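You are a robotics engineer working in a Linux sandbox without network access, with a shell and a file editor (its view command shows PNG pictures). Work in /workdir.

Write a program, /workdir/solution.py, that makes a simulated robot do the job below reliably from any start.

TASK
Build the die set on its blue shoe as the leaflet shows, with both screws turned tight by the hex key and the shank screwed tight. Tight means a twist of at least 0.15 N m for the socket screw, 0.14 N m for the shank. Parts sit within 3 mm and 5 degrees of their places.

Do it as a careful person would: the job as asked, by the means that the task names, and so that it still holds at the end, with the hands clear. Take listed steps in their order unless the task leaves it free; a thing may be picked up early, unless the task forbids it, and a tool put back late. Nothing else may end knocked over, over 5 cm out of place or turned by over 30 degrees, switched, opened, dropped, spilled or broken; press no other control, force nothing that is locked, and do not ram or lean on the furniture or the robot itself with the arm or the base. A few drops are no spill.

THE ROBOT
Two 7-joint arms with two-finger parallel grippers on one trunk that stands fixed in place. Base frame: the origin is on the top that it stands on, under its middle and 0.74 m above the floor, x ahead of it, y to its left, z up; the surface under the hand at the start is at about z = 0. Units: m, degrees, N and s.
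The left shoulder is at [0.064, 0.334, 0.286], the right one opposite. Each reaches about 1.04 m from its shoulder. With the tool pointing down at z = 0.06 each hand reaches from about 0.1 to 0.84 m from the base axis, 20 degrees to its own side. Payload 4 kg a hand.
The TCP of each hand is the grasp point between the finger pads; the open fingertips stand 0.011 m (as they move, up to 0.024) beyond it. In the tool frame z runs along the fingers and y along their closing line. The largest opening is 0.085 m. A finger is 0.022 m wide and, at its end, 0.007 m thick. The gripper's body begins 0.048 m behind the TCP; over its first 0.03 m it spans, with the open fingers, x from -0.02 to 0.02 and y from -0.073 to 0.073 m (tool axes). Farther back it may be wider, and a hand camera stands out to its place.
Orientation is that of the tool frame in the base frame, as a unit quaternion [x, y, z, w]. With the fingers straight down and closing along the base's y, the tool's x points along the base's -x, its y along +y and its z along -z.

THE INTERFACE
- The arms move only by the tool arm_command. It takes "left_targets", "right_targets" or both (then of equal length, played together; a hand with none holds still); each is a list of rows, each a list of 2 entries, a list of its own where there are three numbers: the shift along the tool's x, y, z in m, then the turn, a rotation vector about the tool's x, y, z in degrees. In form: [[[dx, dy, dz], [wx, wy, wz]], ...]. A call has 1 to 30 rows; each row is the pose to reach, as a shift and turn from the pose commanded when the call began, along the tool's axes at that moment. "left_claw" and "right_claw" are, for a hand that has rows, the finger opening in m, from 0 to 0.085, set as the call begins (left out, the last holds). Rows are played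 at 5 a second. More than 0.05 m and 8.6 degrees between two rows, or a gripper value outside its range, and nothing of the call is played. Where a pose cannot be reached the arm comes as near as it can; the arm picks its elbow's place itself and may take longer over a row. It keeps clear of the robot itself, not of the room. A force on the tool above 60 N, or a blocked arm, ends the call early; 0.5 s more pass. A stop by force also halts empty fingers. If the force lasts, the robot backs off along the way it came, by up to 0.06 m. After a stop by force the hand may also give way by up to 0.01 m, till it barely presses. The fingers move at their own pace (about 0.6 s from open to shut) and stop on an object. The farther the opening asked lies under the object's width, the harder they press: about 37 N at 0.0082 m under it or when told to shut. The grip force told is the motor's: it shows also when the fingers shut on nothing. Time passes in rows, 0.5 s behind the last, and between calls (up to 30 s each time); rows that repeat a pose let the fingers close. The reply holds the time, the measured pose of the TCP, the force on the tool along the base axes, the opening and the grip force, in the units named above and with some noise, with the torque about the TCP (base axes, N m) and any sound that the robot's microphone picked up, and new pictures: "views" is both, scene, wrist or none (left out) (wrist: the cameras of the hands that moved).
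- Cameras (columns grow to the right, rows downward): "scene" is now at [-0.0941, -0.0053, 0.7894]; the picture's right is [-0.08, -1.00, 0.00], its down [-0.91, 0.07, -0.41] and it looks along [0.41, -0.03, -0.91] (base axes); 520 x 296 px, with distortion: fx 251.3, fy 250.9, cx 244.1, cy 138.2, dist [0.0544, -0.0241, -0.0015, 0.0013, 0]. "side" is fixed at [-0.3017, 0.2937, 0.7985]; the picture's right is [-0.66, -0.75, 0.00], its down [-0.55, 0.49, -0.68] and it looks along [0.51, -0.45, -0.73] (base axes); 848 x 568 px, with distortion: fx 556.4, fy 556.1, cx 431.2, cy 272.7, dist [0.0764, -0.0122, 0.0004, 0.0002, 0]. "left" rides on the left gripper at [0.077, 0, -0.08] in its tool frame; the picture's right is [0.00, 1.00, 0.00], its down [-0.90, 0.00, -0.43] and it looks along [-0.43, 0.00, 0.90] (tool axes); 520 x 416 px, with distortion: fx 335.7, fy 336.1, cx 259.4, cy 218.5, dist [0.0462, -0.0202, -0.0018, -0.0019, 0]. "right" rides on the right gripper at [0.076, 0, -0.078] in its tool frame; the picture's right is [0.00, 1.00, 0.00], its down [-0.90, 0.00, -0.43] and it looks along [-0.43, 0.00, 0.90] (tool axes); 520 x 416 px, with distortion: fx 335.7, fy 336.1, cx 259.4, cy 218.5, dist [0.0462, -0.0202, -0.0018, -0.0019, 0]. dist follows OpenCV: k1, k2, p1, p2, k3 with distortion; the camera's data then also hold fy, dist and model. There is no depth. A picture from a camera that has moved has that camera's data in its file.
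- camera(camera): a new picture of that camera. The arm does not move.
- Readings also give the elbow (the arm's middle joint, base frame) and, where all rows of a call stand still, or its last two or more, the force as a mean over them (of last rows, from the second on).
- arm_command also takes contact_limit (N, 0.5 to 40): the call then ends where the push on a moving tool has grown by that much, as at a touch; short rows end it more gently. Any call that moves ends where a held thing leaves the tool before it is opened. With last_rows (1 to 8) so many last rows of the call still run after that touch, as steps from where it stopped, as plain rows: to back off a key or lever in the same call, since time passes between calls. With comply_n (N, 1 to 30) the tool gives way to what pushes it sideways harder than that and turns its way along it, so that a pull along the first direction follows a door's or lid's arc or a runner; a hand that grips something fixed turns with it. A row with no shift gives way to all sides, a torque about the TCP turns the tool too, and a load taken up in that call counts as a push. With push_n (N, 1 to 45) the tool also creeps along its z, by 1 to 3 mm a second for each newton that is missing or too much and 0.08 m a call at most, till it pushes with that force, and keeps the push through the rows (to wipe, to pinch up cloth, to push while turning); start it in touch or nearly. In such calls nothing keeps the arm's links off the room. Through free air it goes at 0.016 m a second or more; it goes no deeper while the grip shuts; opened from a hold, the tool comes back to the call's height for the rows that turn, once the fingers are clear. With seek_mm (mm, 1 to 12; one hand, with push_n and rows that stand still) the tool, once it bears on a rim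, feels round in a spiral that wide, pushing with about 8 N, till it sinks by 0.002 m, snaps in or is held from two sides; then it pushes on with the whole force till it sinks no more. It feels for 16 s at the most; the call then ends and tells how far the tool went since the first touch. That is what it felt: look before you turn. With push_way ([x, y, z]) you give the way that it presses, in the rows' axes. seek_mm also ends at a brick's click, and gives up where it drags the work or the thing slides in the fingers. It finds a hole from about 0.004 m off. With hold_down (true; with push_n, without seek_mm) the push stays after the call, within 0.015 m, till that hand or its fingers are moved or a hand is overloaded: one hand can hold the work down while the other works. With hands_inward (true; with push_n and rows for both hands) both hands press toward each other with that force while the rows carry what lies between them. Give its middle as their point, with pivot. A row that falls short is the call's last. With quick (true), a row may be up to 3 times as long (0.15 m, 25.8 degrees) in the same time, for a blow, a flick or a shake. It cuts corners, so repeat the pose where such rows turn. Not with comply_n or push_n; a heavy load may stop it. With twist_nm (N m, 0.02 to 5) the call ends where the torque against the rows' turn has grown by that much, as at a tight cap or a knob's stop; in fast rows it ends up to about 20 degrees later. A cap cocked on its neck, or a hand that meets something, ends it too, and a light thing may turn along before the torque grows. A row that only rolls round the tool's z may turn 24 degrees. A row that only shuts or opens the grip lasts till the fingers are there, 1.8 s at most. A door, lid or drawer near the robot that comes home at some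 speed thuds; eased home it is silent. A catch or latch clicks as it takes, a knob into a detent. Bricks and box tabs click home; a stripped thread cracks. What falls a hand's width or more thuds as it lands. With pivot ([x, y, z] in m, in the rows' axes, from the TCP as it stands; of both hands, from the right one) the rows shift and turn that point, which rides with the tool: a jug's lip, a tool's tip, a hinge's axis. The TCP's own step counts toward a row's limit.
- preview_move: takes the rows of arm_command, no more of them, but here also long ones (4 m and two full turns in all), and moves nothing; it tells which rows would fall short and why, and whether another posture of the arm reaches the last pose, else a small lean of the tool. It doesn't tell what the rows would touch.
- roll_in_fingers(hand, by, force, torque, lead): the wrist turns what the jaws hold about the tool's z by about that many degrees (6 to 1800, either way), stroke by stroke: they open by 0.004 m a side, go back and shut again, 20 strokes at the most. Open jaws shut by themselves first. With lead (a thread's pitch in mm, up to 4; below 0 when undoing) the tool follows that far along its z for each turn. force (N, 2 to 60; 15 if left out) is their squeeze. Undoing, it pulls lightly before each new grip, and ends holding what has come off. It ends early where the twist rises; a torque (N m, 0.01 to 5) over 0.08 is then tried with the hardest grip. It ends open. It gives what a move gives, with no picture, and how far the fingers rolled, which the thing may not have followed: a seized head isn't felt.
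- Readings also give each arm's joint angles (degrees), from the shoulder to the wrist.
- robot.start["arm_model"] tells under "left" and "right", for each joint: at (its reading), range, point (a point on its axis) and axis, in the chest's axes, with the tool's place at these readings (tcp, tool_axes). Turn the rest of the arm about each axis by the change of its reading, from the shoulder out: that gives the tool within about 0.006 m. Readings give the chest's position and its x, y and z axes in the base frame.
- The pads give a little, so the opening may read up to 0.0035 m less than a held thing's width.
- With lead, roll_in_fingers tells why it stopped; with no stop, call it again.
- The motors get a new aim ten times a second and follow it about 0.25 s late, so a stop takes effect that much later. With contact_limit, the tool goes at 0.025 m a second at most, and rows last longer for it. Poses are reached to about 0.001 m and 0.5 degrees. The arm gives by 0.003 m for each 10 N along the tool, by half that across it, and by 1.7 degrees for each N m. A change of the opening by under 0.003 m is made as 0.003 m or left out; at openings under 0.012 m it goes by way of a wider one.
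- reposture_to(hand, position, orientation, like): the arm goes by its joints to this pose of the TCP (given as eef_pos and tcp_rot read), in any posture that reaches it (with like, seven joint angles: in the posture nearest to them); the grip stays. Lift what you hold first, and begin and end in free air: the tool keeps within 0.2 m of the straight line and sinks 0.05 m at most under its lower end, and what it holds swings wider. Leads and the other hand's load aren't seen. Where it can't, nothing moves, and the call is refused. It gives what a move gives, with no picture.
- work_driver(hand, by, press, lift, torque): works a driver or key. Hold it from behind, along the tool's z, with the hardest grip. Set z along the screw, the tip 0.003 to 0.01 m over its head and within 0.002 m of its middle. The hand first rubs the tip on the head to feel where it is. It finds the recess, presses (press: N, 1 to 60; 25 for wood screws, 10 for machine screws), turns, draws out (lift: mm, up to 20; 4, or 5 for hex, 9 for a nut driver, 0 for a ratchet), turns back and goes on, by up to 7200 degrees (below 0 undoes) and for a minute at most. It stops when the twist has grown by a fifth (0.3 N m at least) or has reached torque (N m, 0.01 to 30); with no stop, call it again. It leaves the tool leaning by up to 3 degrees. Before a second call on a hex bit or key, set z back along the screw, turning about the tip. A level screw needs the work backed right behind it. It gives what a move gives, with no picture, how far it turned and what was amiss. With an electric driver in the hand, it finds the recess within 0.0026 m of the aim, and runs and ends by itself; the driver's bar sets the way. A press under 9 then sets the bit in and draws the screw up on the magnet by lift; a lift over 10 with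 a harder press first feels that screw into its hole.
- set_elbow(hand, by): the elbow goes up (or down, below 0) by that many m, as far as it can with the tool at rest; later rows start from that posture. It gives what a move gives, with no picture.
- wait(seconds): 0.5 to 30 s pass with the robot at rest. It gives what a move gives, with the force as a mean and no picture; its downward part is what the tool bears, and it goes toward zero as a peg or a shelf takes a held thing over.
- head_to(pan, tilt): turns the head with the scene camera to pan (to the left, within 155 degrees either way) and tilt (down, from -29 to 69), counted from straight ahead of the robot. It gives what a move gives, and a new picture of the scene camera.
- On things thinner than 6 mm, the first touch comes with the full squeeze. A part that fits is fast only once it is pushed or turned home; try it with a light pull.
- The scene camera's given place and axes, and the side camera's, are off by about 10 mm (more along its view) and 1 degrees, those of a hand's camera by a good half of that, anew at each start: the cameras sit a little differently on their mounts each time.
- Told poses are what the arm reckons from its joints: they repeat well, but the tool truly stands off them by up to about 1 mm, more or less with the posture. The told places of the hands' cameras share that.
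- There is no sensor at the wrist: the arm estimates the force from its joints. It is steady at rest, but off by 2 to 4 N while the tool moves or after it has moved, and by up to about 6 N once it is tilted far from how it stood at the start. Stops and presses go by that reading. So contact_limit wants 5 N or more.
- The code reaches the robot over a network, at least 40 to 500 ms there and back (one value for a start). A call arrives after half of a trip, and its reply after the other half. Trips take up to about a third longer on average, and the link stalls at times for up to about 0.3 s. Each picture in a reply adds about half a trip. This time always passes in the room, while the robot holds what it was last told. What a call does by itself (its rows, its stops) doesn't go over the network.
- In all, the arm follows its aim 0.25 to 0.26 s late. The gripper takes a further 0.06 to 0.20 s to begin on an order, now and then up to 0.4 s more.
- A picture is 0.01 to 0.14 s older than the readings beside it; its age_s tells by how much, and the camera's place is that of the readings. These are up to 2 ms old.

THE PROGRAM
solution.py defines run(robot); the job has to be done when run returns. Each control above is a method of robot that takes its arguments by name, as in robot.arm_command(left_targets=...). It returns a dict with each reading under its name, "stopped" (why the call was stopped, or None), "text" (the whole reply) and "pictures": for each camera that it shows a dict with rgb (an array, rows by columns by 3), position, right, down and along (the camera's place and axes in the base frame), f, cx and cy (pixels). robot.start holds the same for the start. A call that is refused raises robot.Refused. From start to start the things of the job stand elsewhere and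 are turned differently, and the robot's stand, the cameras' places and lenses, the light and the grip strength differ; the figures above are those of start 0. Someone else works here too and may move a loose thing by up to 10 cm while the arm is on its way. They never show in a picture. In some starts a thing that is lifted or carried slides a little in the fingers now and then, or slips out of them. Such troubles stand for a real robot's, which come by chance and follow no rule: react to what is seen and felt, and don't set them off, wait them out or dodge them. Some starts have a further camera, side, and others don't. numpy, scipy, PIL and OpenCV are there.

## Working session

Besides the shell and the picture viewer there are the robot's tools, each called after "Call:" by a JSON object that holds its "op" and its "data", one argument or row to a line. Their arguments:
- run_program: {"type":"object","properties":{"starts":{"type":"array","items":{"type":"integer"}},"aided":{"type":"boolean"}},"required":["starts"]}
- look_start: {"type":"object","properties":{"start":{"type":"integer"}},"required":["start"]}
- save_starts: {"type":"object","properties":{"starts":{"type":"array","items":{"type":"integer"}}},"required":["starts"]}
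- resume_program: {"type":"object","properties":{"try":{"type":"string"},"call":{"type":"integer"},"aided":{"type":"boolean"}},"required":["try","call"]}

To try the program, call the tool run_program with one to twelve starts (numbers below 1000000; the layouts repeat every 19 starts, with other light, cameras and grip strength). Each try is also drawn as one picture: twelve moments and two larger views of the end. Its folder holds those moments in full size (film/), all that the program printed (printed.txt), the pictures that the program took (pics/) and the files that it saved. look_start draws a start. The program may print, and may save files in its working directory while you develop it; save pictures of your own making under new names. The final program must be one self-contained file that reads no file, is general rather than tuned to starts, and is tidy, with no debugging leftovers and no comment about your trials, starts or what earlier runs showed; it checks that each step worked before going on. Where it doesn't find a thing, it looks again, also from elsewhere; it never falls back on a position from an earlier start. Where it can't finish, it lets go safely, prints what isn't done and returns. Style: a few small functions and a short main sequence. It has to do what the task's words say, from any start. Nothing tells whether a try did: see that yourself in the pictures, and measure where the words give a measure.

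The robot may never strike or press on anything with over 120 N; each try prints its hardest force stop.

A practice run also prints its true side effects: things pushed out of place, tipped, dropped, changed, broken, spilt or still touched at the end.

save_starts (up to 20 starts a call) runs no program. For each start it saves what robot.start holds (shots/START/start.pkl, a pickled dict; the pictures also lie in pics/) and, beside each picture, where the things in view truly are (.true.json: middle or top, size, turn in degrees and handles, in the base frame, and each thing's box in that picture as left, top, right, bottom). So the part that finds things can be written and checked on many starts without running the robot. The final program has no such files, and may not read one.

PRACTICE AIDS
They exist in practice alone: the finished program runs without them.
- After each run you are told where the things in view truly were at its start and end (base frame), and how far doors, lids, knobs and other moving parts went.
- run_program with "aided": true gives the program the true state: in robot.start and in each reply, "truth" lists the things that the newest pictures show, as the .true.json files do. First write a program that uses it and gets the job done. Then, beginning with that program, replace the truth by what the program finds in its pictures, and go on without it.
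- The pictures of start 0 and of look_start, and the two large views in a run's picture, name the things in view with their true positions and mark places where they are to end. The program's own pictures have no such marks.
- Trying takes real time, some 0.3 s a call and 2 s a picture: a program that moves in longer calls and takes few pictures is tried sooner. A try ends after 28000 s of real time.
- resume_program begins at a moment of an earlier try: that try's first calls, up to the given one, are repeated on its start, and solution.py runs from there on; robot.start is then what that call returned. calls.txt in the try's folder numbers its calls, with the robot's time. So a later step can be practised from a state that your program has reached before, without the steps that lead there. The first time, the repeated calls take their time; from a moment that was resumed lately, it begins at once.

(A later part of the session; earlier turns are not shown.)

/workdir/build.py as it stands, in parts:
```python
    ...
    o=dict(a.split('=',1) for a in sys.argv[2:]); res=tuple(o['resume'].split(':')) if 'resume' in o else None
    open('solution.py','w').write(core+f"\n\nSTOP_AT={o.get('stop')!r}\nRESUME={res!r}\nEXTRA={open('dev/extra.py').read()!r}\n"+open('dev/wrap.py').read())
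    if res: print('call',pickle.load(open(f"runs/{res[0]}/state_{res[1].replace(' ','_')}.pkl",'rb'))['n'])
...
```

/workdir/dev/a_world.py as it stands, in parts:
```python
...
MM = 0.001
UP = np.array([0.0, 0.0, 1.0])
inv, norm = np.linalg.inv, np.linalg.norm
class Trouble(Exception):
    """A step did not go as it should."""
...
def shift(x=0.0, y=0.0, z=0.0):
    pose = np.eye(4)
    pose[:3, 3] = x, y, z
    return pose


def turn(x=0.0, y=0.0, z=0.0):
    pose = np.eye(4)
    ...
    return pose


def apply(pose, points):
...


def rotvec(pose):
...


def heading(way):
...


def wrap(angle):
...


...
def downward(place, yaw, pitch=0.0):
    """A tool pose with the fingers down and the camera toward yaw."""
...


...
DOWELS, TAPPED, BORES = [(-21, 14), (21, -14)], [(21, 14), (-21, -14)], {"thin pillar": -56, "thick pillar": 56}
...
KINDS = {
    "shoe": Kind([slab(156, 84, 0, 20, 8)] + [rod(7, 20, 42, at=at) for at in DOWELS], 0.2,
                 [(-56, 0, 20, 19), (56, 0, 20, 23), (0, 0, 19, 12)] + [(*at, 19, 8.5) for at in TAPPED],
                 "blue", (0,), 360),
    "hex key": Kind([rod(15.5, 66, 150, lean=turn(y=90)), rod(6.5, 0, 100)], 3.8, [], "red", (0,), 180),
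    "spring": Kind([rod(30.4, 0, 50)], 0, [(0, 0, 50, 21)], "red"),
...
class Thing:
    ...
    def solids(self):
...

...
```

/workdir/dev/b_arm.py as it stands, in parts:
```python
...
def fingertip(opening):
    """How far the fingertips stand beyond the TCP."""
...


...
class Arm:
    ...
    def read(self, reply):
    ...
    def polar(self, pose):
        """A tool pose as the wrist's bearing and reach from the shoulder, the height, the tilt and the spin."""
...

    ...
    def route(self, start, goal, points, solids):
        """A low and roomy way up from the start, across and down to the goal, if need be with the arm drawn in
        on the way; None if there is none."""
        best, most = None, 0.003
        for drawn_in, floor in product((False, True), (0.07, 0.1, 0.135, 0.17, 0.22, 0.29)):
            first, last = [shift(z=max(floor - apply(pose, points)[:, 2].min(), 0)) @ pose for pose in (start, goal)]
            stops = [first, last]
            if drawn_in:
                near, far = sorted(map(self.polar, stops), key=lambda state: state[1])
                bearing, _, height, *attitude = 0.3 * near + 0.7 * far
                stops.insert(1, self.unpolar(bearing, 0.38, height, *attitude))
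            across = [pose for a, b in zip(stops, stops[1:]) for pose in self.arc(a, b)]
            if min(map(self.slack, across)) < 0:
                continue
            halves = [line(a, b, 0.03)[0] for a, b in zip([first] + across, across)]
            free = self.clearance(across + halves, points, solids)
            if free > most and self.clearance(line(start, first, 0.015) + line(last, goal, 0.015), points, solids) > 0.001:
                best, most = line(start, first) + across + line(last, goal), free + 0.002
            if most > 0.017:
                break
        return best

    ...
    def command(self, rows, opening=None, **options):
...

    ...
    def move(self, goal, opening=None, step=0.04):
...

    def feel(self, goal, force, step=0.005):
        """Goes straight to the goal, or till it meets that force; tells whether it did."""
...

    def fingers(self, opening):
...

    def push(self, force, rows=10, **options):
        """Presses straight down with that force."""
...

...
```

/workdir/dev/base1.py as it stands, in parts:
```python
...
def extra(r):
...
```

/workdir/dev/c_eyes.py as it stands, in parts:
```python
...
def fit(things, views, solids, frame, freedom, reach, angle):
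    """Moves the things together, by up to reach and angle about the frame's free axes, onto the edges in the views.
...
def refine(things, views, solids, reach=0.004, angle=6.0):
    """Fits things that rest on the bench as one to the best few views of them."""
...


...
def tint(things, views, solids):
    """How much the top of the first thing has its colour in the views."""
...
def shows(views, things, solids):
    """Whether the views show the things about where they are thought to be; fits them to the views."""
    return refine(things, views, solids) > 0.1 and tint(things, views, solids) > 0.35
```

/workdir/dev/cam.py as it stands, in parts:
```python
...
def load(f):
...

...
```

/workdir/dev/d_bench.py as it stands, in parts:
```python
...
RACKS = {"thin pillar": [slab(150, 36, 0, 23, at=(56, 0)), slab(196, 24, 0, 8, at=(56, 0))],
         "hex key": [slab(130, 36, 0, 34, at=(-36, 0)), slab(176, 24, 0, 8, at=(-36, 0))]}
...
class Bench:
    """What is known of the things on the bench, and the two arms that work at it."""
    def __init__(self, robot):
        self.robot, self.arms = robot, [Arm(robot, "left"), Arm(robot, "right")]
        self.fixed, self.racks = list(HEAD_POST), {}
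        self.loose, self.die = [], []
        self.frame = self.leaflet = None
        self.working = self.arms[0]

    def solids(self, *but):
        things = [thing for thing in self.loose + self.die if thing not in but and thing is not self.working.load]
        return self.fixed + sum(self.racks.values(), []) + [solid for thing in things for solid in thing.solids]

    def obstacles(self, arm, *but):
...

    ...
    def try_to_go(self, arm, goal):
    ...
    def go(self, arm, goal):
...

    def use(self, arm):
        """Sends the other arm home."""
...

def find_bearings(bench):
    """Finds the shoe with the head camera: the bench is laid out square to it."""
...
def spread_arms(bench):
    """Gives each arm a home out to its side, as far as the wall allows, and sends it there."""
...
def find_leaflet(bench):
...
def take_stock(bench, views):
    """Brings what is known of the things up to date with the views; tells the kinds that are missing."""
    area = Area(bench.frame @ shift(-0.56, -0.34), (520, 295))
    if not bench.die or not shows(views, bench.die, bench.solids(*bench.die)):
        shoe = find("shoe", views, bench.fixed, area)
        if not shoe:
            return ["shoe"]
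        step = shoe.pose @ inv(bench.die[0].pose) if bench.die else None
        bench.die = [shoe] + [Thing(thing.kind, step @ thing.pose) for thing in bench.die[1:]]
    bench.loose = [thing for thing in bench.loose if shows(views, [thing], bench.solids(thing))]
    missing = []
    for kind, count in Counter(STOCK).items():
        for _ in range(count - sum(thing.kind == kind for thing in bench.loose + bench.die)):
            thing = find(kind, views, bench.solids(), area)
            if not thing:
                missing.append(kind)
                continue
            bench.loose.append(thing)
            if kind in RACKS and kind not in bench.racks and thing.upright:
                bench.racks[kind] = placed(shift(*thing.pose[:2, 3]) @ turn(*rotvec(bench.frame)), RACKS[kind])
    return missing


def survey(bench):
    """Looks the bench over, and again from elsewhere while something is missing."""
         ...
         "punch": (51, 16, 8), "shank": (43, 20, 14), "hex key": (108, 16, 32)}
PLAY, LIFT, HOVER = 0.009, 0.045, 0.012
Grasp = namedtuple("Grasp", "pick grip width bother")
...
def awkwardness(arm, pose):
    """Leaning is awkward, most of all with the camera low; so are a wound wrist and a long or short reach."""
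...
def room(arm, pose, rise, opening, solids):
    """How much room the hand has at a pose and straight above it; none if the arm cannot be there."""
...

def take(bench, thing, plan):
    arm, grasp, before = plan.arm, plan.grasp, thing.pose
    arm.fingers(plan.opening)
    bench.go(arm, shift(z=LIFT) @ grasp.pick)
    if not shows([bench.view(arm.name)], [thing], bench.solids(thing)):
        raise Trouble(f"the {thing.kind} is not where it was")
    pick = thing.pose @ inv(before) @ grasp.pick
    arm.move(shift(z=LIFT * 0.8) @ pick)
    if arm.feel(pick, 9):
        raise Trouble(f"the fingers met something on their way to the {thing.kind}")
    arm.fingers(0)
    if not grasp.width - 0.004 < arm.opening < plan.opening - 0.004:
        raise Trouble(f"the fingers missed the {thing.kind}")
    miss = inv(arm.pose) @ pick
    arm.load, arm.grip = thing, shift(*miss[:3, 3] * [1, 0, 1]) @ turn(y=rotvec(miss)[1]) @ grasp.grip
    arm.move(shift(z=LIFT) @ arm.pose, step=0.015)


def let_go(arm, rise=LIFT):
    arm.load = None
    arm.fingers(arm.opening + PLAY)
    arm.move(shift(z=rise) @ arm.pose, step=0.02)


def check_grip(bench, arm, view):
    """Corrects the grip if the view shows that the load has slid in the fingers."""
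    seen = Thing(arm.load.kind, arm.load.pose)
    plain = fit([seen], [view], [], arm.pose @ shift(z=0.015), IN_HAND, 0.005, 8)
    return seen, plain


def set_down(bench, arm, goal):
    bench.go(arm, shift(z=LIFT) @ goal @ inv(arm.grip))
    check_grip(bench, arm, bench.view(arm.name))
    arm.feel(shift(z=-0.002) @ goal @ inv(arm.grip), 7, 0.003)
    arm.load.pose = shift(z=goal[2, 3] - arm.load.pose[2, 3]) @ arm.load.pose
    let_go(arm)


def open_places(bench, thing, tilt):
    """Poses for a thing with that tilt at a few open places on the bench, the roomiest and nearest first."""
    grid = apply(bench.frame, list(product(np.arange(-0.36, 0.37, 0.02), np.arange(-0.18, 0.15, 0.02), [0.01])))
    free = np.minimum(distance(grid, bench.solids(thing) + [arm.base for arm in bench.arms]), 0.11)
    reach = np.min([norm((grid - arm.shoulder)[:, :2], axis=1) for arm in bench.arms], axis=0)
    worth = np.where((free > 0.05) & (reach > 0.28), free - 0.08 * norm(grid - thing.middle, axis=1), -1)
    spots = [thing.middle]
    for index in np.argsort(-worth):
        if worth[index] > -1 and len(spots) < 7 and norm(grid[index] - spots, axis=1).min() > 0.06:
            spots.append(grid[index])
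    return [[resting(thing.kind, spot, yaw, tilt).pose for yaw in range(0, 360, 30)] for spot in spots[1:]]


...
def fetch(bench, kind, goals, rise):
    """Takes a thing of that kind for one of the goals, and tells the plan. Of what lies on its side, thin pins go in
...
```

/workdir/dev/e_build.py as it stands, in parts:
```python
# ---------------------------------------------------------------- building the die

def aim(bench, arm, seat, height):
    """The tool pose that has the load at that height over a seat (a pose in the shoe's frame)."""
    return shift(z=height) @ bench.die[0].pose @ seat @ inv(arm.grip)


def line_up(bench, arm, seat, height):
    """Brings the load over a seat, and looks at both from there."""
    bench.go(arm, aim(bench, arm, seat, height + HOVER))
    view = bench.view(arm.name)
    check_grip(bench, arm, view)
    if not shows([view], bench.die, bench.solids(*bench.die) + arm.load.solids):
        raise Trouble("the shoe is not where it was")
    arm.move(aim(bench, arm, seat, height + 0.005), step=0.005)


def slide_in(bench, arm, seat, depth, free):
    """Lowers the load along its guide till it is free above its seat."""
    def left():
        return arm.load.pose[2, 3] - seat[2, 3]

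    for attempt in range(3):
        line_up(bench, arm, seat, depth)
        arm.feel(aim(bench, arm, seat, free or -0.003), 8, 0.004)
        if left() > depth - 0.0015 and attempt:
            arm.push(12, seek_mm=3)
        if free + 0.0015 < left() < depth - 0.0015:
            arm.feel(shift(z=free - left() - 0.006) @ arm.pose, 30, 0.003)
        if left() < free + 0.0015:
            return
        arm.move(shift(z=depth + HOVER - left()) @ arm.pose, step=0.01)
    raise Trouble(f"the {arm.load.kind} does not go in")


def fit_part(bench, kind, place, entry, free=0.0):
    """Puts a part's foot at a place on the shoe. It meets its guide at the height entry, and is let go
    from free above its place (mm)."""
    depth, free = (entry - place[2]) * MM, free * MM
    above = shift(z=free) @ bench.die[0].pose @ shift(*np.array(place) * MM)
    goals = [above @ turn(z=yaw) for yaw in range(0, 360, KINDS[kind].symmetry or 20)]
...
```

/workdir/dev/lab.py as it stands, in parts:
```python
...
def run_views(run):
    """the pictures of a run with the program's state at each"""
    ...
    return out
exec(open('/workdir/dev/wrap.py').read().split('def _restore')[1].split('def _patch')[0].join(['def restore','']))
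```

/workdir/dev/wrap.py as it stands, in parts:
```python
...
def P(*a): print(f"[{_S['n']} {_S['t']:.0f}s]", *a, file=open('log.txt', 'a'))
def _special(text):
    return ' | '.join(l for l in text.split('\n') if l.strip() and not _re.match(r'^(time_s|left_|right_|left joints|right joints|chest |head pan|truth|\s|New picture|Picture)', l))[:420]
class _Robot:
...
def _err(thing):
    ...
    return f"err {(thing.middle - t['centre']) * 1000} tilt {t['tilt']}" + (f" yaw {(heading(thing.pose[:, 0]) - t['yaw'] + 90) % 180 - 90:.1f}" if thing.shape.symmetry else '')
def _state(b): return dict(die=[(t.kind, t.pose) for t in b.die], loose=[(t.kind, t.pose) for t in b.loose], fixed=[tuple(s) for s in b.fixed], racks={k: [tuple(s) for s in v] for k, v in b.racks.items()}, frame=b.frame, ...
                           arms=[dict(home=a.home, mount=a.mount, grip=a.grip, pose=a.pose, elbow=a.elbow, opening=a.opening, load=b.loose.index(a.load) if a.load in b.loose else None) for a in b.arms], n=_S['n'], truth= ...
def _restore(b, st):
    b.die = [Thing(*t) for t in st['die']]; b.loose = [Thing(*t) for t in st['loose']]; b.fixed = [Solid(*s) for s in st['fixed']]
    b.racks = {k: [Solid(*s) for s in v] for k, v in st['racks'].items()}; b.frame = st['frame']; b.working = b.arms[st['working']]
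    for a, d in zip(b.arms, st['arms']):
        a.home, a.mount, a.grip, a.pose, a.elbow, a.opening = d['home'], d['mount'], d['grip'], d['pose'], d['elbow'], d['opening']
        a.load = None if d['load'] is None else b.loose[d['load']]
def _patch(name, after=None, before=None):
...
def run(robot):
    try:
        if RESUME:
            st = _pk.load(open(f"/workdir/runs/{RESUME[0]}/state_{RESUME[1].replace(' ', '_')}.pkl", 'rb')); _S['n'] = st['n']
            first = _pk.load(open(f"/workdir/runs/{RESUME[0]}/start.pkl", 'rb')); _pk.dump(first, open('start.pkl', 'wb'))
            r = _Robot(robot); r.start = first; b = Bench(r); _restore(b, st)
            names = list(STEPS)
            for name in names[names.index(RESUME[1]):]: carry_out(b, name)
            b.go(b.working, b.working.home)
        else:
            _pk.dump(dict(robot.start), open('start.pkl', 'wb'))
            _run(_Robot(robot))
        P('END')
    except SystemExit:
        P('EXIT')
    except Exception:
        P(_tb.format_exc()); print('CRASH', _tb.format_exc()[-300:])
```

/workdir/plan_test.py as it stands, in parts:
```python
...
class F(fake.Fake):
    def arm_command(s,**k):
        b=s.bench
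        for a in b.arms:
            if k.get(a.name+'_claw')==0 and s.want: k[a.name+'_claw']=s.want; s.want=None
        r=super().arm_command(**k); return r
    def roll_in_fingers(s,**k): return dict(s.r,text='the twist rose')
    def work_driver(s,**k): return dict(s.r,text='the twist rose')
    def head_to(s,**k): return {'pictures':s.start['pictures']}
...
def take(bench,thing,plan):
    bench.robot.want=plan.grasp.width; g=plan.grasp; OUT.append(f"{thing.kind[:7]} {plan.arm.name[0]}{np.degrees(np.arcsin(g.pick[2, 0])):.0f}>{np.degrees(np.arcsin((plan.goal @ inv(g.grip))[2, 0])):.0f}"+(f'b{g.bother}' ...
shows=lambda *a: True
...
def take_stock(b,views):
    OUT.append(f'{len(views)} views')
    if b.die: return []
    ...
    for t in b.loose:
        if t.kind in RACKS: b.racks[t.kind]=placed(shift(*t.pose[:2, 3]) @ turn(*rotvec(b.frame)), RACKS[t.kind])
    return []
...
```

```bash
cd /workdir && python3 - <<'EOF'
def sub(path, old, new):
    s=open(path).read(); assert s.count(old)==1,(path,old,s.count(old)); open(path,'w').write(s.replace(old,new))
A,B,C,D='dev/a_world.py','dev/b_arm.py','dev/c_eyes.py','dev/d_bench.py'
sub(C,'''    """Whether the views show the things about where they are thought to be; fits them to the views."""
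    return refine(things, views, solids) > 0.1 and tint(things, views, solids) > 0.35
''','''    """Whether the views show the things about where they are thought to be; if so, fits them to the views."""
    seen = [Thing(thing.kind, thing.pose) for thing in things]
    plain = refine(seen, views, solids)
    if plain < 0.1 or plain < 0.2 and tint(seen, views, solids) < 0.3:
        return False
    for thing, better in zip(things, seen):
        thing.pose = better.pose
    return True
''')
s=open(D).read()
a,b=s.index('def take(bench, thing, plan):'),s.index('def open_places')
s=s[:a]+'''def take(bench, thing, plan):
    arm, grasp, before = plan.arm, plan.grasp, thing.pose
    arm.fingers(plan.opening)
    bench.go(arm, shift(z=LIFT) @ grasp.pick)
    bench.loose.remove(thing)
    if not shows([bench.view(arm.name)], [thing], bench.solids()):
        raise Trouble(f"the {thing.kind} is not where it was")
    pick = thing.pose @ inv(before) @ grasp.pick
    arm.move(shift(z=LIFT * 0.8) @ pick)
    if arm.feel(pick, 9):
        raise Trouble(f"the fingers met something on their way to the {thing.kind}")
    arm.fingers(0)
    if not grasp.width - 0.004 < arm.opening < plan.opening - 0.004:
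        raise Trouble(f"the fingers missed the {thing.kind}")
    miss = inv(arm.pose) @ pick
    arm.load, arm.grip = thing, shift(*miss[:3, 3] * [1, 0, 1]) @ turn(y=rotvec(miss)[1]) @ grasp.grip
    arm.move(shift(z=LIFT) @ arm.pose, step=0.015)


def let_go(arm, rise=LIFT):
    arm.load = None
    arm.fingers(arm.opening + PLAY)
    arm.move(shift(z=rise) @ arm.pose, step=0.02)


def check_grip(arm, view):
    """Corrects the grip if the view shows that the load has slid or swung in the fingers."""
    pads = shift(*apply(arm.pose, [0, 0, 0.015])) @ turn(z=heading(arm.pose[:, 1]) - 90)
    held, slid = Thing(arm.load.kind, arm.load.pose), Thing(arm.load.kind, arm.load.pose)
    freedom = np.array([0, 0, 1, held.kind == "hex key", 1, 0])
    if fit([slid], [view], [], pads, freedom, 0.01, 10) > fit([held], [view], [], pads, freedom, 0.001, 1) + 0.08:
        arm.load.pose, arm.grip = slid.pose, inv(arm.pose) @ slid.pose


def hover(bench, arm, goal, height):
    """Brings the load to that height over a goal, and tells the view from there."""
    bench.go(arm, shift(z=height) @ goal @ inv(arm.grip))
    view = bench.view(arm.name)
    check_grip(arm, view)
    return view


def sink(arm, goal, depth, free, seek):
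    """Lowers the load into a guide of that depth till it is free above the goal; backs out if it does not get there."""
    def left():
        return arm.load.pose[2, 3] - goal[2, 3]

    def tool(height):
        return shift(z=height) @ goal @ inv(arm.grip)

    arm.move(tool(depth + 0.005), step=0.005)
    arm.feel(tool(free or -0.003), 8, 0.004)
    if seek and left() > depth - 0.0015:
        arm.push(12, seek_mm=3)
    if free + 0.0015 < left() < depth - 0.0015:
        arm.feel(shift(z=free - left() - 0.006) @ arm.pose, 30, 0.003)
    if left() < free + 0.0015:
        return True
    arm.move(shift(z=depth + HOVER - left()) @ arm.pose, step=0.01)
    return False


def set_down(bench, arm, goal):
    """Sets the load on the bench top or, if it is the key, in its stand."""
    thing = arm.load
    if thing.kind == "hex key":
        for attempt in range(4):
            hover(bench, arm, goal, STAND_DEPTH + HOVER)
            if sink(arm, goal, STAND_DEPTH, 0, attempt):
                break
        else:
            raise Trouble("the hex key does not go into its stand")
    else:
        hover(bench, arm, goal, LIFT)
        arm.feel(shift(z=-0.002) @ goal @ inv(arm.grip), 7, 0.003)
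    thing.pose = shift(*thing.pose[:2, 3], goal[2, 3]) @ turn(*rotvec(goal))
    bench.loose.append(thing)
    let_go(arm)


'''+s[b:]
open(D,'w').write(s)
sub(D,'PLAY, LIFT, HOVER = 0.009, 0.045, 0.012','PLAY, LIFT, HOVER, STAND_DEPTH = 0.009, 0.045, 0.012, 0.029')
sub(D,"if thing not in but and thing is not self.working.load]","if thing not in but]")
sub(D,"self.frame = self.leaflet = None","self.frame = self.leaflet = self.stand = None")
sub(D,'''turn(*rotvec(bench.frame)), RACKS[kind])
''','''turn(*rotvec(bench.frame)), RACKS[kind])
                bench.stand = thing.pose if kind == "hex key" else bench.stand
''')
open('dev/e_build.py','w').write('''# ---------------------------------------------------------------- building the die

STROKE, PRESS, SCREW_TWIST, SHANK_TWIST = 248, 6, 0.45, 0.3
SEATED_SCREW = 0.01


def line_up(bench, arm, seat, height):
    """Brings the load over a seat (a pose in the shoe's frame) and tells where that truly is, by a look at the shoe
    from there or, if the load hides it, from beside."""
    for aside in (0, 0.06, -0.06):
        goal = shift(*arm.pose[:3, 1] * aside) @ bench.die[0].pose @ seat
        view = hover(bench, arm, goal, height + HOVER)
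        if shows([view], bench.die, bench.solids(*bench.die) + arm.load.solids):
            goal = bench.die[0].pose @ seat
            if aside:
                bench.go(arm, shift(z=height + HOVER) @ goal @ inv(arm.grip))
            return goal
    raise Trouble("the shoe is not where it was")


def sits(bench, arm, thing):
    """Whether a part is seen in its place, from where the hand is or else from above."""
    yaw = heading(thing.middle - arm.shoulder)
    for pose in [arm.pose] + [downward(thing.middle + UP * 0.12, yaw + spin) for spin in (0, 90, -90)]:
        seen = Thing(thing.kind, thing.pose)
        if (bench.try_to_go(arm, pose) and shows([bench.view(arm.name)], [seen], bench.solids(thing))
                and norm(seen.middle - thing.middle) < 0.003):
            return True
    return False


def fit_part(bench, kind, place, entry, free=0.0):
    """Puts a part's foot at a place on the shoe. It meets its guide at the height entry, and is let go
    from free above its place (mm)."""
    depth, free = (entry - place[2]) * MM, free * MM
    above = shift(z=free) @ bench.die[0].pose @ shift(*np.array(place) * MM)
    goals = [above @ turn(z=yaw) for yaw in range(0, 360, KINDS[kind].symmetry or 20)]
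    plan = fetch(bench, kind, goals, depth - free + HOVER)
    arm, seat = plan.arm, inv(bench.die[0].pose) @ shift(z=-free) @ plan.goal
    if not any(sink(arm, line_up(bench, arm, seat, depth), depth, free, attempt) for attempt in range(3)):
        raise Trouble(f"the {kind} does not go in")
    let_go(arm, max(depth, LIFT))
    bench.die.append(Thing(kind, bench.die[0].pose @ seat))
    if kind != "bush" and not sits(bench, arm, bench.die[-1]):
        bench.die.pop()
        raise Trouble(f"the {kind} is not in its place")


def reach_over(bench, place, opening):
    """Brings a hand, pointing down, to just over a place on the die; tells the arm and its pose at that place."""
    for arm in sorted(bench.arms, key=lambda arm: arm is not bench.working):
        bench.use(arm)
        arm.fingers(opening)
        poses = [downward(apply(bench.die[0].pose, place), yaw) for yaw in range(0, 360, 30)]
        for pose in sorted(poses, key=lambda pose: awkwardness(arm, pose)):
            before = bench.die[0].pose
            if (room(arm, shift(z=0.004) @ pose, LIFT, opening, bench.obstacles(arm)) > 0.002
                    and bench.try_to_go(arm, shift(z=LIFT) @ pose)):
                if not shows([bench.view(arm.name)], bench.die, bench.solids(*bench.die)):
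                    raise Trouble("the shoe is not where it was")
                return arm, bench.die[0].pose @ inv(before) @ pose
    raise Trouble("the die cannot be reached")


def press_bush(bench):
    """Presses the bush flush with the die block, with the shut fingertips."""
    arm, flush = reach_over(bench, UP * (0.036 + fingertip(0)), 0)
    arm.move(shift(z=0.02) @ flush)
    arm.feel(shift(z=-0.002) @ flush, 10, 0.003)
    arm.push(45)
    arm.push(5, 4)
    if arm.pose[2, 3] > flush[2, 3] + 0.0015:
        raise Trouble("the bush does not go home")
    arm.move(shift(z=LIFT) @ arm.pose)


def drive(bench, arm, screw):
    """Turns a screw with the key, stroke by stroke under a light press, till it has twice stopped by its twist.
    A stroke is a little over four sixths of a turn, so that the key drops into the socket again early in the next."""
    head = shift(*screw.pose[:3, 3] + UP * screw.height)
    seat = inv(bench.die[0].pose) @ head @ turn(z=STROKE / 2 - arm.polar(head @ inv(arm.grip))[5])
    stops = 0
    for stroke in range(26):
        search = turn(z=137.5 * stroke) @ shift(0.00015 * max(stroke - 11, 0)) @ turn(z=-137.5 * stroke)
        goal = line_up(bench, arm, seat @ search, 0)
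        arm.move(shift(z=0.004) @ goal @ inv(arm.grip), step=0.005)
        arm.push(PRESS, 8)
        tip = shift(z=arm.load.pose[2, 3] - goal[2, 3]) @ goal
        rows = arm.rows([tip @ turn(z=-angle) @ inv(arm.grip) for angle in np.linspace(0, STROKE, 31)[1:]])
        stopped = arm.command(rows, push_n=PRESS, twist_nm=SCREW_TWIST)["stopped"] or ""
        stops += "torque" in stopped and arm.load.pose[2, 3] < SEATED_SCREW + screw.height
        arm.move(shift(z=goal[2, 3] + HOVER - arm.load.pose[2, 3]) @ arm.pose, step=0.01)
        if stops == 2:
            screw.pose = shift(z=SEATED_SCREW - screw.pose[2, 3]) @ screw.pose
            return
    raise Trouble("a screw does not come tight")


def tighten_screws(bench):
    screws = [thing for thing in bench.die if thing.kind == "screw"]
    heads = [screws[0].pose @ shift(z=screws[0].height) @ turn(z=yaw) for yaw in range(0, 360, 20)]
    arm = fetch(bench, "hex key", heads, HOVER + 0.005).arm
    stand = shift(*arm.load.pose[:2, 3], bench.stand[2, 3]) @ turn(*rotvec(bench.stand))
    for screw in screws:
        if screw.pose[2, 3] > SEATED_SCREW + 0.001:
            drive(bench, arm, screw)
    set_down(bench, arm, stand)


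def screw_on_shank(bench):
    arm, grasp = reach_over(bench, UP * (0.117 + fingertip(0.02)), 0.02 + PLAY)
    arm.move(shift(z=LIFT * 0.8) @ grasp)
    if arm.feel(grasp, 9):
        raise Trouble("the fingers met something on their way to the shank")
    arm.fingers(0)
    if abs(arm.opening - 0.02) > 0.004:
        raise Trouble("the fingers missed the shank")
    arm.push(4, 4)
    replies = (arm.read(arm.robot.roll_in_fingers(hand=arm.name, by=1440, force=20, torque=SHANK_TWIST, lead=2))
               for _ in range(4))
    if not any("rose to the torque" in reply["text"] for reply in replies):
        raise Trouble("the shank does not come tight")
    arm.move(shift(z=LIFT) @ arm.pose, step=0.02)
    bench.die[-1].pose = shift(z=0.083 - bench.die[-1].pose[2, 3]) @ bench.die[-1].pose
    if not sits(bench, arm, bench.die[-1]):
        raise Trouble("the shank is not in its place")


STEPS = {
    "die block": (fit_part, "die block", (0, 0, 20), 42),
    "bush": (fit_part, "bush", (0, 0, 20), 36, 10.5),
    "pressing the bush": (press_bush,),
    "stripper plate": (fit_part, "stripper plate", (0, 0, 36), 42),
    "first screw": (fit_part, "screw", (*TAPPED[0], 17), 48, 11),
    "second screw": (fit_part, "screw", (*TAPPED[1], 17), 48, 11),
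    "tightening the screws": (tighten_screws,),
    "thin pillar": (fit_part, "thin pillar", (-56, 0, 3), 20),
    "thick pillar": (fit_part, "thick pillar", (56, 0, 3), 20),
    "first spring": (fit_part, "spring", (-56, 0, 20), 103),
    "second spring": (fit_part, "spring", (56, 0, 20), 103),
    "top plate": (fit_part, "top plate", (0, 0, 70), 103),
    "punch": (fit_part, "punch", (0, 0, 44), 90.5, 6),
    "shank": (fit_part, "shank", (0, 0, 88), 96.5),
    "screwing the shank tight": (screw_on_shank,),
}


def free_hand(bench):
    """Backs the working hand out upward, and sets down what it still holds."""
    arm = bench.working
    if arm.load:
        arm.fingers(0)
    if not arm.load or arm.opening < 0.003:
        return let_go(arm, max(0.15 - arm.pose[2, 3], 0.01))
    arm.move(shift(z=max(0.115 - arm.load.pose[2, 3], 0.005)) @ arm.pose, step=0.015)
    places = [[bench.stand]] if arm.load.kind == "hex key" else sum(
        (open_places(bench, arm.load, tilt) for tilt in arm.load.shape.rests), [])
    for goals in places:
        for goal in sorted(goals, key=lambda goal: awkwardness(arm, goal @ inv(arm.grip))):
            pose = goal @ inv(arm.grip)
            if (room(arm, pose, LIFT, arm.opening + PLAY, bench.obstacles(arm)) > 0.002
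                    and bench.try_to_go(arm, shift(z=LIFT) @ pose)):
                return set_down(bench, arm, goal)
    raise Trouble(f"there is no place for the {arm.load.kind}")


def carry_out(bench, name):
    """Does a step; after a mishap frees the hand, looks the bench over and tries again."""
    action, *details = STEPS[name]
    for attempt in range(5):
        try:
            if attempt:
                free_hand(bench)
                survey(bench)
            return action(bench, *details)
        except (Trouble, bench.robot.Refused) as trouble:
            reason = trouble
    raise Trouble(reason)


def withdraw(bench):
    try:
        free_hand(bench)
        bench.go(bench.working, bench.working.home)
    except (Trouble, bench.robot.Refused) as trouble:
        print(f"The hand could not be withdrawn: {trouble}.")


def run(robot):
    bench, left = Bench(robot), list(STEPS)
    try:
        find_bearings(bench)
        spread_arms(bench)
        find_leaflet(bench)
        survey(bench)
        while left:
            carry_out(bench, left[0])
            left.pop(0)
    except (Trouble, robot.Refused) as trouble:
        print(f"Stopped because {trouble}. Not done: {', '.join(left)}.")
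    withdraw(bench)
''')
open('dev/extra.py','w').write('''
_shows = shows
def shows(views, things, solids):
    p0 = things[0].pose; seen = [Thing(t.kind, t.pose) for t in things]; e = refine(seen, views, solids); c = tint(seen, views, solids); d = inv(p0) @ seen[0].pose
    ok = not (e < 0.1 or e < 0.2 and c < 0.3)
    if len(views) == 1 or not ok: P('  shows' if ok else '  NOT SHOWN', _tb.extract_stack()[-2].name, things[0].kind, f"edge {e:.2f} tint {c:.2f} moved {d[:2, 3] * 1000} {rotvec(d)[2]:.1f}", _err(seen[0]))
    if ok:
        for t, u in zip(things, seen): t.pose = u.pose
    return ok
_cg = check_grip
def check_grip(arm, view):
    e0 = _err(arm.load); g = arm.grip; _cg(arm, view); d = arm.grip @ inv(g)
    P('  grip', e0, '' if arm.grip is g else f"CORRECTED {apply(d, [0, 0, 0.015]) * 1000 - [0, 0, 15]} {rotvec(d)} -> {_err(arm.load)}")
''')
s=open('dev/wrap.py').read()
s=s.replace("load=b.loose.index(a.load) if a.load in b.loose else None)","load=(a.load.kind, a.load.pose) if a.load else None)")
s=s.replace("a.load = None if d['load'] is None else b.loose[d['load']]","a.load = None if d['load'] is None else b.loose.pop(d['load']) if isinstance(d['load'], int) else Thing(*d['load'])")
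s=s.replace("frame=b.frame, working","frame=b.frame, stand=b.stand, working").replace("b.frame = st['frame'];","b.frame = st['frame']; b.stand = st.get('stand');")
s=s.replace("b.loose = [Thing(*t) for t in st['loose']];","b.loose = [Thing(*t) for t in st['loose']];")
s=s.replace("            b.go(b.working, b.working.home)\n","            withdraw(b)\n")
s=s.replace("'^(time_s|left_|right_|left joints|right joints|chest ","'^(time_s|left_|right_|left joints|right joints|chest ")
open('dev/wrap.py','w').write(s)
EOF
grep -n "_special" dev/wrap.py | head -3; cat > t34.py <<'EOF'
"""false corrections of check_grip"""
exec(open('/workdir/dev/lab.py').read())
np.set_printoptions(precision=1)
for run in sys.argv[1:]:
    for v in run_views(run):
        if v.caller not in('line_up','set_down','hover'): continue
        arm=v.bench.arms[v.cam=='right']
        pads = shift(*apply(arm.pose, [0, 0, 0.015])) @ turn(z=heading(arm.pose[:, 1]) - 90)
        held, slid = Thing(arm.load.kind, arm.load.pose), Thing(arm.load.kind, arm.load.pose)
        freedom = np.array([0, 0, 1, held.kind == "hex key", 1, 0])
        a,b=fit([slid], [v], [], pads, freedom, 0.01, 10),fit([held], [v], [], pads, freedom, 0.001, 1)
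        d=inv(pads)@slid.pose@inv(arm.load.pose)@pads
        print(v.name,held.kind.ljust(14),f'held {b:.2f} slid {a:.2f} dz {d[2,3]*1000:.1f}',rotvec(d)[:2],'***' if a>b+0.08 else '')
EOF
python3 t34.py 014_start13 014_start11 014_start3 014_start2 | grep -v "hex key"
```

```text
7:def _special(text):
28:                P(' ', name[:8], hand[0], ' '.join(f'{x[:7]}={y}' for x, y in opts.items() if x != 'hand'), f"z={r[hand + '_eef_pos'][2] * 1000:.1f} F={np.array(r[hand + '_force'])} w={r[hand + '_grip_width'] * 1000:.1f}", ld, _special(r['text']))
119_right die block      held 0.42 slid 0.42 dz -0.7 [ 0.  -0.6] 
137_right bush           held 0.42 slid 0.41 dz 1.0 [-0.  -0.5] 
167_right stripper plate held 0.45 slid 0.45 dz -0.6 [ 0.  -0.4] 
189_left screw          held 0.24 slid 0.24 dz -0.7 [-0.  0.] 
211_right screw          held 0.19 slid 0.21 dz 3.8 [0. 4.] 
232_left screw          held 0.29 slid 0.30 dz 0.7 [-0.  -4.6] 
123_right die block      held 0.39 slid 0.41 dz -1.4 [-0.  -1.1] 
142_right bush           held 0.32 slid 0.33 dz -0.4 [-0.   1.4] 
172_right stripper plate held 0.44 slid 0.43 dz 0.2 [-0.   0.2] 
198_left screw          held 0.35 slid 0.35 dz -0.0 [-0. -6.] 
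216_left screw          held 0.29 slid 0.28 dz 0.6 [-0.   0.2] 
236_left screw          held 0.24 slid 0.25 dz -1.3 [-0.   1.3] 
123_left die block      held 0.30 slid 0.30 dz 0.0 [0.  0.6] 
141_left bush           held 0.32 slid 0.32 dz 0.7 [ 0.  -0.7] 
175_right stripper plate held 0.36 slid 0.35 dz 1.0 [-0.   0.6] 
195_right screw          held 0.20 slid 0.23 dz -1.2 [0.  6.7] 
219_left screw          held 0.24 slid 0.25 dz 0.6 [  0.  -10.6] 
237_left screw          held 0.18 slid 0.23 dz -1.3 [-0. -4.] 
336_right thin pillar    held 0.27 slid 0.27 dz 0.9 [-0.   0.4] 
355_right thick pillar   held 0.25 slid 0.25 dz 0.7 [0.  0.2] 
372_right spring         held 0.30 slid 0.30 dz 0.7 [ 0.  -0.3] 
389_right spring         held 0.30 slid 0.29 dz 1.1 [-0.  -0.7] 
407_right top plate      held 0.31 slid 0.32 dz -0.0 [-0.  2.] 
120_right die block      held 0.37 slid 0.37 dz -1.0 [ 0.  -0.7] 
141_left bush           held 0.43 slid 0.43 dz 0.6 [0.  0.2] 
171_left stripper plate held 0.39 slid 0.39 dz 0.4 [ 0.  -0.7] 
189_left screw          held 0.37 slid 0.37 dz 1.6 [-0.   2.9] 
205_left screw          held 0.22 slid 0.21 dz -8.2 [ 0.  -2.7] 
225_left screw          held 0.30 slid 0.31 dz -2.0 [0.  0.4] 
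318_left thin pillar    held 0.28 slid 0.28 dz 0.6 [-0.   0.9] 
336_left thick pillar   held 0.31 slid 0.32 dz 0.6 [0.  1.4] 
483_left spring         held 0.31 slid 0.31 dz 0.7 [-0.  -0.2] 
502_left spring         held 0.30 slid 0.29 dz 1.0 [ 0.  -0.2] 
524_right top plate      held 0.34 slid 0.34 dz -0.7 [ 0. -1.] 
540_right punch          held 0.33 slid 0.33 dz -1.0 [0.  0.6] 
558_right shank          held 0.22 slid 0.25 dz 1.4 [-0.  -0.9] 
577_left shank          held 0.30 slid 0.30 dz 1.0 [0.  1.4] 
```

```bash
cd /workdir && python3 - <<'EOF'
s=open('plan_test.py').read()
s=s.replace("        r=super().arm_command(**k); return r","""        h='left' if 'left_targets' in k else 'right'
        if k.get(h+'_claw')==0 and len(b.die)==13: k[h+'_claw']=0.02
        if k.get('push_n')==6 and 'twist_nm' not in k: k[h+'_targets']=[[[0,0,0.014],[0,0,0]]]
        r=super().arm_command(**k)
        if 'twist_nm' in k: r['stopped']='torque'
        return r""").replace("text='the twist rose')\n    def work","text='rose to the torque')\n    def work")
s=s.replace("        if t.kind in RACKS: b.racks","        if t.kind=='hex key': b.stand=t.pose\n        if t.kind in RACKS: b.racks")
open('plan_test.py','w').write(s)
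EOF
sed -i 's/freedom, 0.001, 1) + 0.08/freedom, 0.001, 1) + 0.06/' dev/d_bench.py
(python3 plan_test.py 0 2 3 4 5 6 7 8 9 > /tmp/p1.txt 2>&1 &  python3 plan_test.py 10 11 12 13 14 15 16 17 18 > /tmp/p2.txt 2>&1; wait); cat /tmp/p1.txt /tmp/p2.txt | cut -c1-420
```

```text
Still running in the background as job /tmp/bash_jobs.1000/e9276652e718 (pid 4645).
```

```bash
cat /tmp/p1.txt /tmp/p2.txt | cut -c1-520
```

```text
0 18s 2020 rows 24 views, die blo l15>15, bush r0>0, strippe r-15>-15b5, screw r-40>46, screw l0>0b35, screw l-30>56, hex key r0>0, thin pi l0>-0, thick p l0>-0, spring l0>0, spring l0>-0, top pla l0>0, punch l0>-0, shank l0>-0, shank r-40>66, shank r0>-0
2 17s 1889 rows 24 views, die blo r0>-0b5, bush l0>-0, strippe l15>15, screw l0>-0b10, screw l-30>56, screw l-20>66 r6.4, hex key l0>0, thin pi l0>0, thick p l0>0, spring l0>-0, spring l0>0, top pla r0>0, punch r0>-0, shank r0>-0, shank l-30>76, shank l0>-0
3 19s 1925 rows 24 views, die blo l0>0b5, bush l0>-0, strippe r0>0, screw l-20>66, screw l0>-0b5, screw l-30>56, hex key r0>-0, thin pi r0>0, thick p r0>0, spring r0>-0, spring r0>0, top pla r0>0, punch r0>0, shank r0>0, shank r-30>76, shank r0>0
4 31s 2023 rows 24 views, die blo r0>-0, bush r0>-0, strippe r0>-0, screw r-40>46 r2.1, screw l0>0b30 r3.2, screw l-30>56, hex key l0>-0, thin pi l0>-0, thick p l0>-0, spring r0>0, spring r-15>-15, top pla r0>0, punch l0>0, punch l-40>46, shank l0>0, shank r-40>66, shank r0>0
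10 19s 1928 rows 24 views, die blo r0>-0, bush l0>0, strippe r0>0, screw l-30>56, screw l10>10b15, screw l-30>56, hex key l0>0, thin pi l0>-0, thick p l0>-0, spring l0>0, spring l0>0, top pla l0>0, punch l0>-0, shank l0>-0, shank l-30>76, shank l0>0
11 13s 1859 rows 24 views, die blo r0>-0, bush r0>-0, strippe r0>-0, screw l0>0b5, screw l-30>56, screw l-30>56, hex key l0>0, thin pi l0>-0, thick p l0>-0, spring r40>40, spring r0>-0, top pla l0>0, punch l0>0, shank l-30>76, shank l0>0
12 30s 2003 rows 24 views, die blo l0>0b5, bush r0>0, strippe r0>0b5, screw l10>10, screw l-30>56, screw l0>0b5 r3.9, screw r-30>56, hex key r0>0, thin pi r0>0, thick p r0>0, spring r0>-0, spring r0>0, top pla r0>0, punch r0>-0, shank r0>0b5, shank r-30>76, shank r0>0
13 15s 1857 rows 24 views, die blo r0>0, bush r0>-0, strippe r0>0, screw l0>-0b5, screw l-30>56, screw l0>-0b5, screw r-30>56, hex key r0>0, thin pi r0>0, thick p r0>0, spring r0>-0, spring l0>0, top pla l0>-0, punch l0>0, shank l-40>66, shank l0>-0
14 20s 1998 rows 24 views, die blo l0>-0, bush l0>0, strippe l0>0, screw r-30>56, screw r-10>-10, screw l-30>56 r5.7, hex key r0>0, thin pi l0>-0, thick p l0>-0, spring l0>-0, spring l0>-0, top pla r0>-0, punch r0>0, shank r0>-0, shank l-40>66, shank l0>-0
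15 13s 1869 rows 24 views, die blo r0>0b5, bush r0>-0, strippe r15>15, screw l20>20b10, screw r-30>56, screw l-20>66, hex key r0>0, thin pi r0>0, thick p r0>0, spring r0>0, spring r0>-0, top pla r0>0, punch r0>0, shank r-30>76, shank r0>0
16 18s 2085 rows 24 views, die blo r15>15, bush r0>-0, strippe l0>-0, screw l10>10b5, screw r-30>56, screw l0>0b15, screw l40>-46, hex key l0>0, thin pi l0>-0, thick p l0>-0, spring r30>30, spring r0>-0, top pla r0>0, punch l0>-0, shank r-30>76 r6.2, shank r0>0
17 14s 1989 rows 24 views, die blo r0>-0, bush l0>0, strippe r0>0, screw l-20>66, screw l0>0b25, screw l-20>66, hex key l0>0, thin pi l0>-0, thick p l0>-0, spring r0>-0, spring r0>-0, top pla l15>15, punch l0>-0, shank r50>-56, shank r0>-0
18 18s 2117 rows 24 views, die blo r0>-0, bush l0>0, strippe r0>-0, screw l10>10, screw l-30>56, screw r0>0b5, screw l-30>56, hex key l0>0, thin pi l0>-0, thick p l0>-0, spring r0>0, spring r0>-0, top pla r15>15, punch r0>-0, shank r0>0, shank l-30>76, shank l0>0
```

```bash
cd /workdir; pkill -f plan_test; sleep 1; cat > /tmp/dbg.py <<'EOF'
import faulthandler,sys; faulthandler.dump_traceback_later(100,exit=True)
s=open('plan_test.py').read().replace("OUT.append(","(lambda x:(OUT.append(x),print(f'{time.time()-t0:.0f}s',x,flush=True)))(")
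exec(s)
EOF
timeout 120 python3 /tmp/dbg.py 5 2>&1 | tail -40 | cut -c1-200
```

```text
1s 24 views
1s die blo r15>15
2s bush r0>0
Timeout (0:01:40)!
Thread 0x00007f6c0fca9780 (most recent call first):
  File "/workdir/dev/a_world.py", line 107 in distance
  File "/workdir/dev/b_arm.py", line 107 in clearance
  File "/workdir/dev/b_arm.py", line 145 in route
  File "/workdir/dev/d_bench.py", line 244 in plans
  File "/workdir/dev/d_bench.py", line 252 in choose
  File "/workdir/dev/d_bench.py", line 362 in take_for
  File "/workdir/dev/d_bench.py", line 387 in fetch
  File "/workdir/dev/e_build.py", line 38 in fit_part
  File "/workdir/dev/e_build.py", line 175 in carry_out
  File "/workdir/dev/e_build.py", line 197 in run
  File "<string>", line 46 in <module>
  File "/tmp/dbg.py", line 3 in <module>
```

```bash
cd /workdir; sed -i 's/(0.07, 0.1, 0.135, 0.17, 0.22, 0.29)/(0.07, 0.1, 0.135, 0.17, 0.22, 0.29, 0.04)/' dev/b_arm.py; (timeout 500 python3 plan_test.py 5 6 7 8 9 > /tmp/p1.txt 2>&1 &  timeout 500 python3 plan_test.py 1 > /tmp/p2.txt 2>&1; wait); cat /tmp/p1.txt /tmp/p2.txt | cut -c1-420
```

```text
5 20s 1747 rows 24 views, die blo r15>15, bush r0>0, strippe r30>30, screw r-30>56, screw r0>0b30 r3.1, screw r-30>56, hex key r0>0, thin pi r0>-0, thick p r0>0, spring r0>0, spring r0>-0, top pla l0>-0, punch l0>-0, shank l-30>76, shank l0>-0
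6 20s 1970 rows 24 views, die blo r0>0, bush r0>0, strippe r0>-0, screw l0>-0b15, screw r-30>56, screw l-30>56 r5.9, hex key l0>0, thin pi l0>-0, thick p l0>-0, spring l0>-0, spring l0>0, top pla l0>-0, punch l0>-0, shank r0>-0, shank l-30>61, shank l0>-0
7 15s 1782 rows 24 views, die blo r0>-0, bush r0>-0, strippe l0>0, screw l0>-0b5, screw l-30>56, screw l-30>56 r1.0, hex key r0>0, thin pi r0>0, thick p r0>0, spring r0>0, spring r0>0, top pla r0>-0, punch r0>0, shank r0>-0b5, shank r-30>76, shank r0>-0
8 14s 1828 rows 24 views, die blo r0>-0, bush r0>0, strippe l15>15b5, screw l-20>66, screw l0>-0b5, screw l-30>56, hex key l0>0, thin pi l0>-0, thick p l0>-0, spring r0>-0, spring r0>-0, top pla r0>0, punch r0>-0, shank r-30>76, shank l0>-0
9 18s 1851 rows 24 views, die blo r0>0, bush r0>0, strippe r0>0, screw r-30>56, screw r-10>-10b5, screw r-20>66, hex key r0>0, thin pi l0>-0, thick p l0>-0, spring l0>0, spring r0>-0, top pla r0>-0, punch r0>0, shank r0>-0, shank r-30>76, shank r0>0
1 137s 1958 rows 20 views, die blo l0>0, bush l0>0, strippe l15>15, screw l0>-0b25 r3.3, screw l-30>56, screw l40>40b25, screw l-30>56, hex key l0>0, thin pi l0>-0, thick p l0>0, spring r0>-0, spring l0>0, top pla l0>0, punch l0>-0, shank l0>0, shank l-30>76, shank l0>0
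```

```bash
cd /workdir && ls; ls dev runs | head -100; wc -l dev/*.py; cat build.py
```

```text
build.py
dev
fix6.pkl
mont.py
pics
plan_test.py
runs
shots
solution.py
start0
t1.py
t10.py
t11.py
t12.py
t13.py
t14.py
t15.py
t16.py
t17.py
t18.py
t19.py
t2.py
t20.py
t21.py
t22.py
t23.py
t24.py
t25.py
t26.py
t3.py
t30.py
t31.py
t32.py
t33.py
t34.py
t4.py
t5.py
t6.py
t7.py
t8.py
t9.py
tools_truth.py
v
dev:
a_world.py
b_arm.py
base0.py
base1.py
c_eyes.py
cam.py
d_bench.py
e1.py
e2.py
e3.py
e4.py
e5.py
e6.py
e7.py
e_build.py
extra.py
extra_head.py
fake.py
lab.py
wrap.py

runs:
002_start6
003_start6
004_start6
005_start6
006_start1
006_start11
006_start14
006_start4
007_start0
007_start1
007_start11
007_start13
007_start14
007_start2
007_start4
007_start8
008_start0
008_start1
008_start20
008_start8
009_start19
009_start20
009_start21
009_start22
009_start23
009_start24
009_start25
009_start26
009_start27
009_start28
009_start29
009_start30
010_start2
010_start3
010_start6
010_start7
011_start25
012_start25
013_start6
014_start11
014_start13
014_start2
014_start3
015_start2
016_start2
   178 dev/a_world.py
   196 dev/b_arm.py
    37 dev/base0.py
    67 dev/base1.py
   257 dev/c_eyes.py
    62 dev/cam.py
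   387 dev/d_bench.py
    27 dev/e1.py
    35 dev/e2.py
    46 dev/e3.py
    87 dev/e4.py
    38 dev/e5.py
    57 dev/e6.py
    22 dev/e7.py
   201 dev/e_build.py
    13 dev/extra.py
    28 dev/extra_head.py
    26 dev/fake.py
    69 dev/lab.py
    86 dev/wrap.py
  1919 total
"""python3 build.py final | dev [stop=STEP] [resume=RUN:STEP]"""
import sys, glob, pickle
core='\n\n\n'.join(open(p).read().strip() for p in sorted(glob.glob('dev/[a-e]_*.py')))+'\n'
if sys.argv[1]=='final': open('solution.py','w').write(core)
else:
    o=dict(a.split('=',1) for a in sys.argv[2:]); res=tuple(o['resume'].split(':')) if 'resume' in o else None
    open('solution.py','w').write(core+f"\n\nSTOP_AT={o.get('stop')!r}\nRESUME={res!r}\nEXTRA={open('dev/extra.py').read()!r}\n"+open('dev/wrap.py').read())
    if res: print('call',pickle.load(open(f"runs/{res[0]}/state_{res[1].replace(' ','_')}.pkl",'rb'))['n'])
compile(open('solution.py').read(),'solution.py','exec')
```

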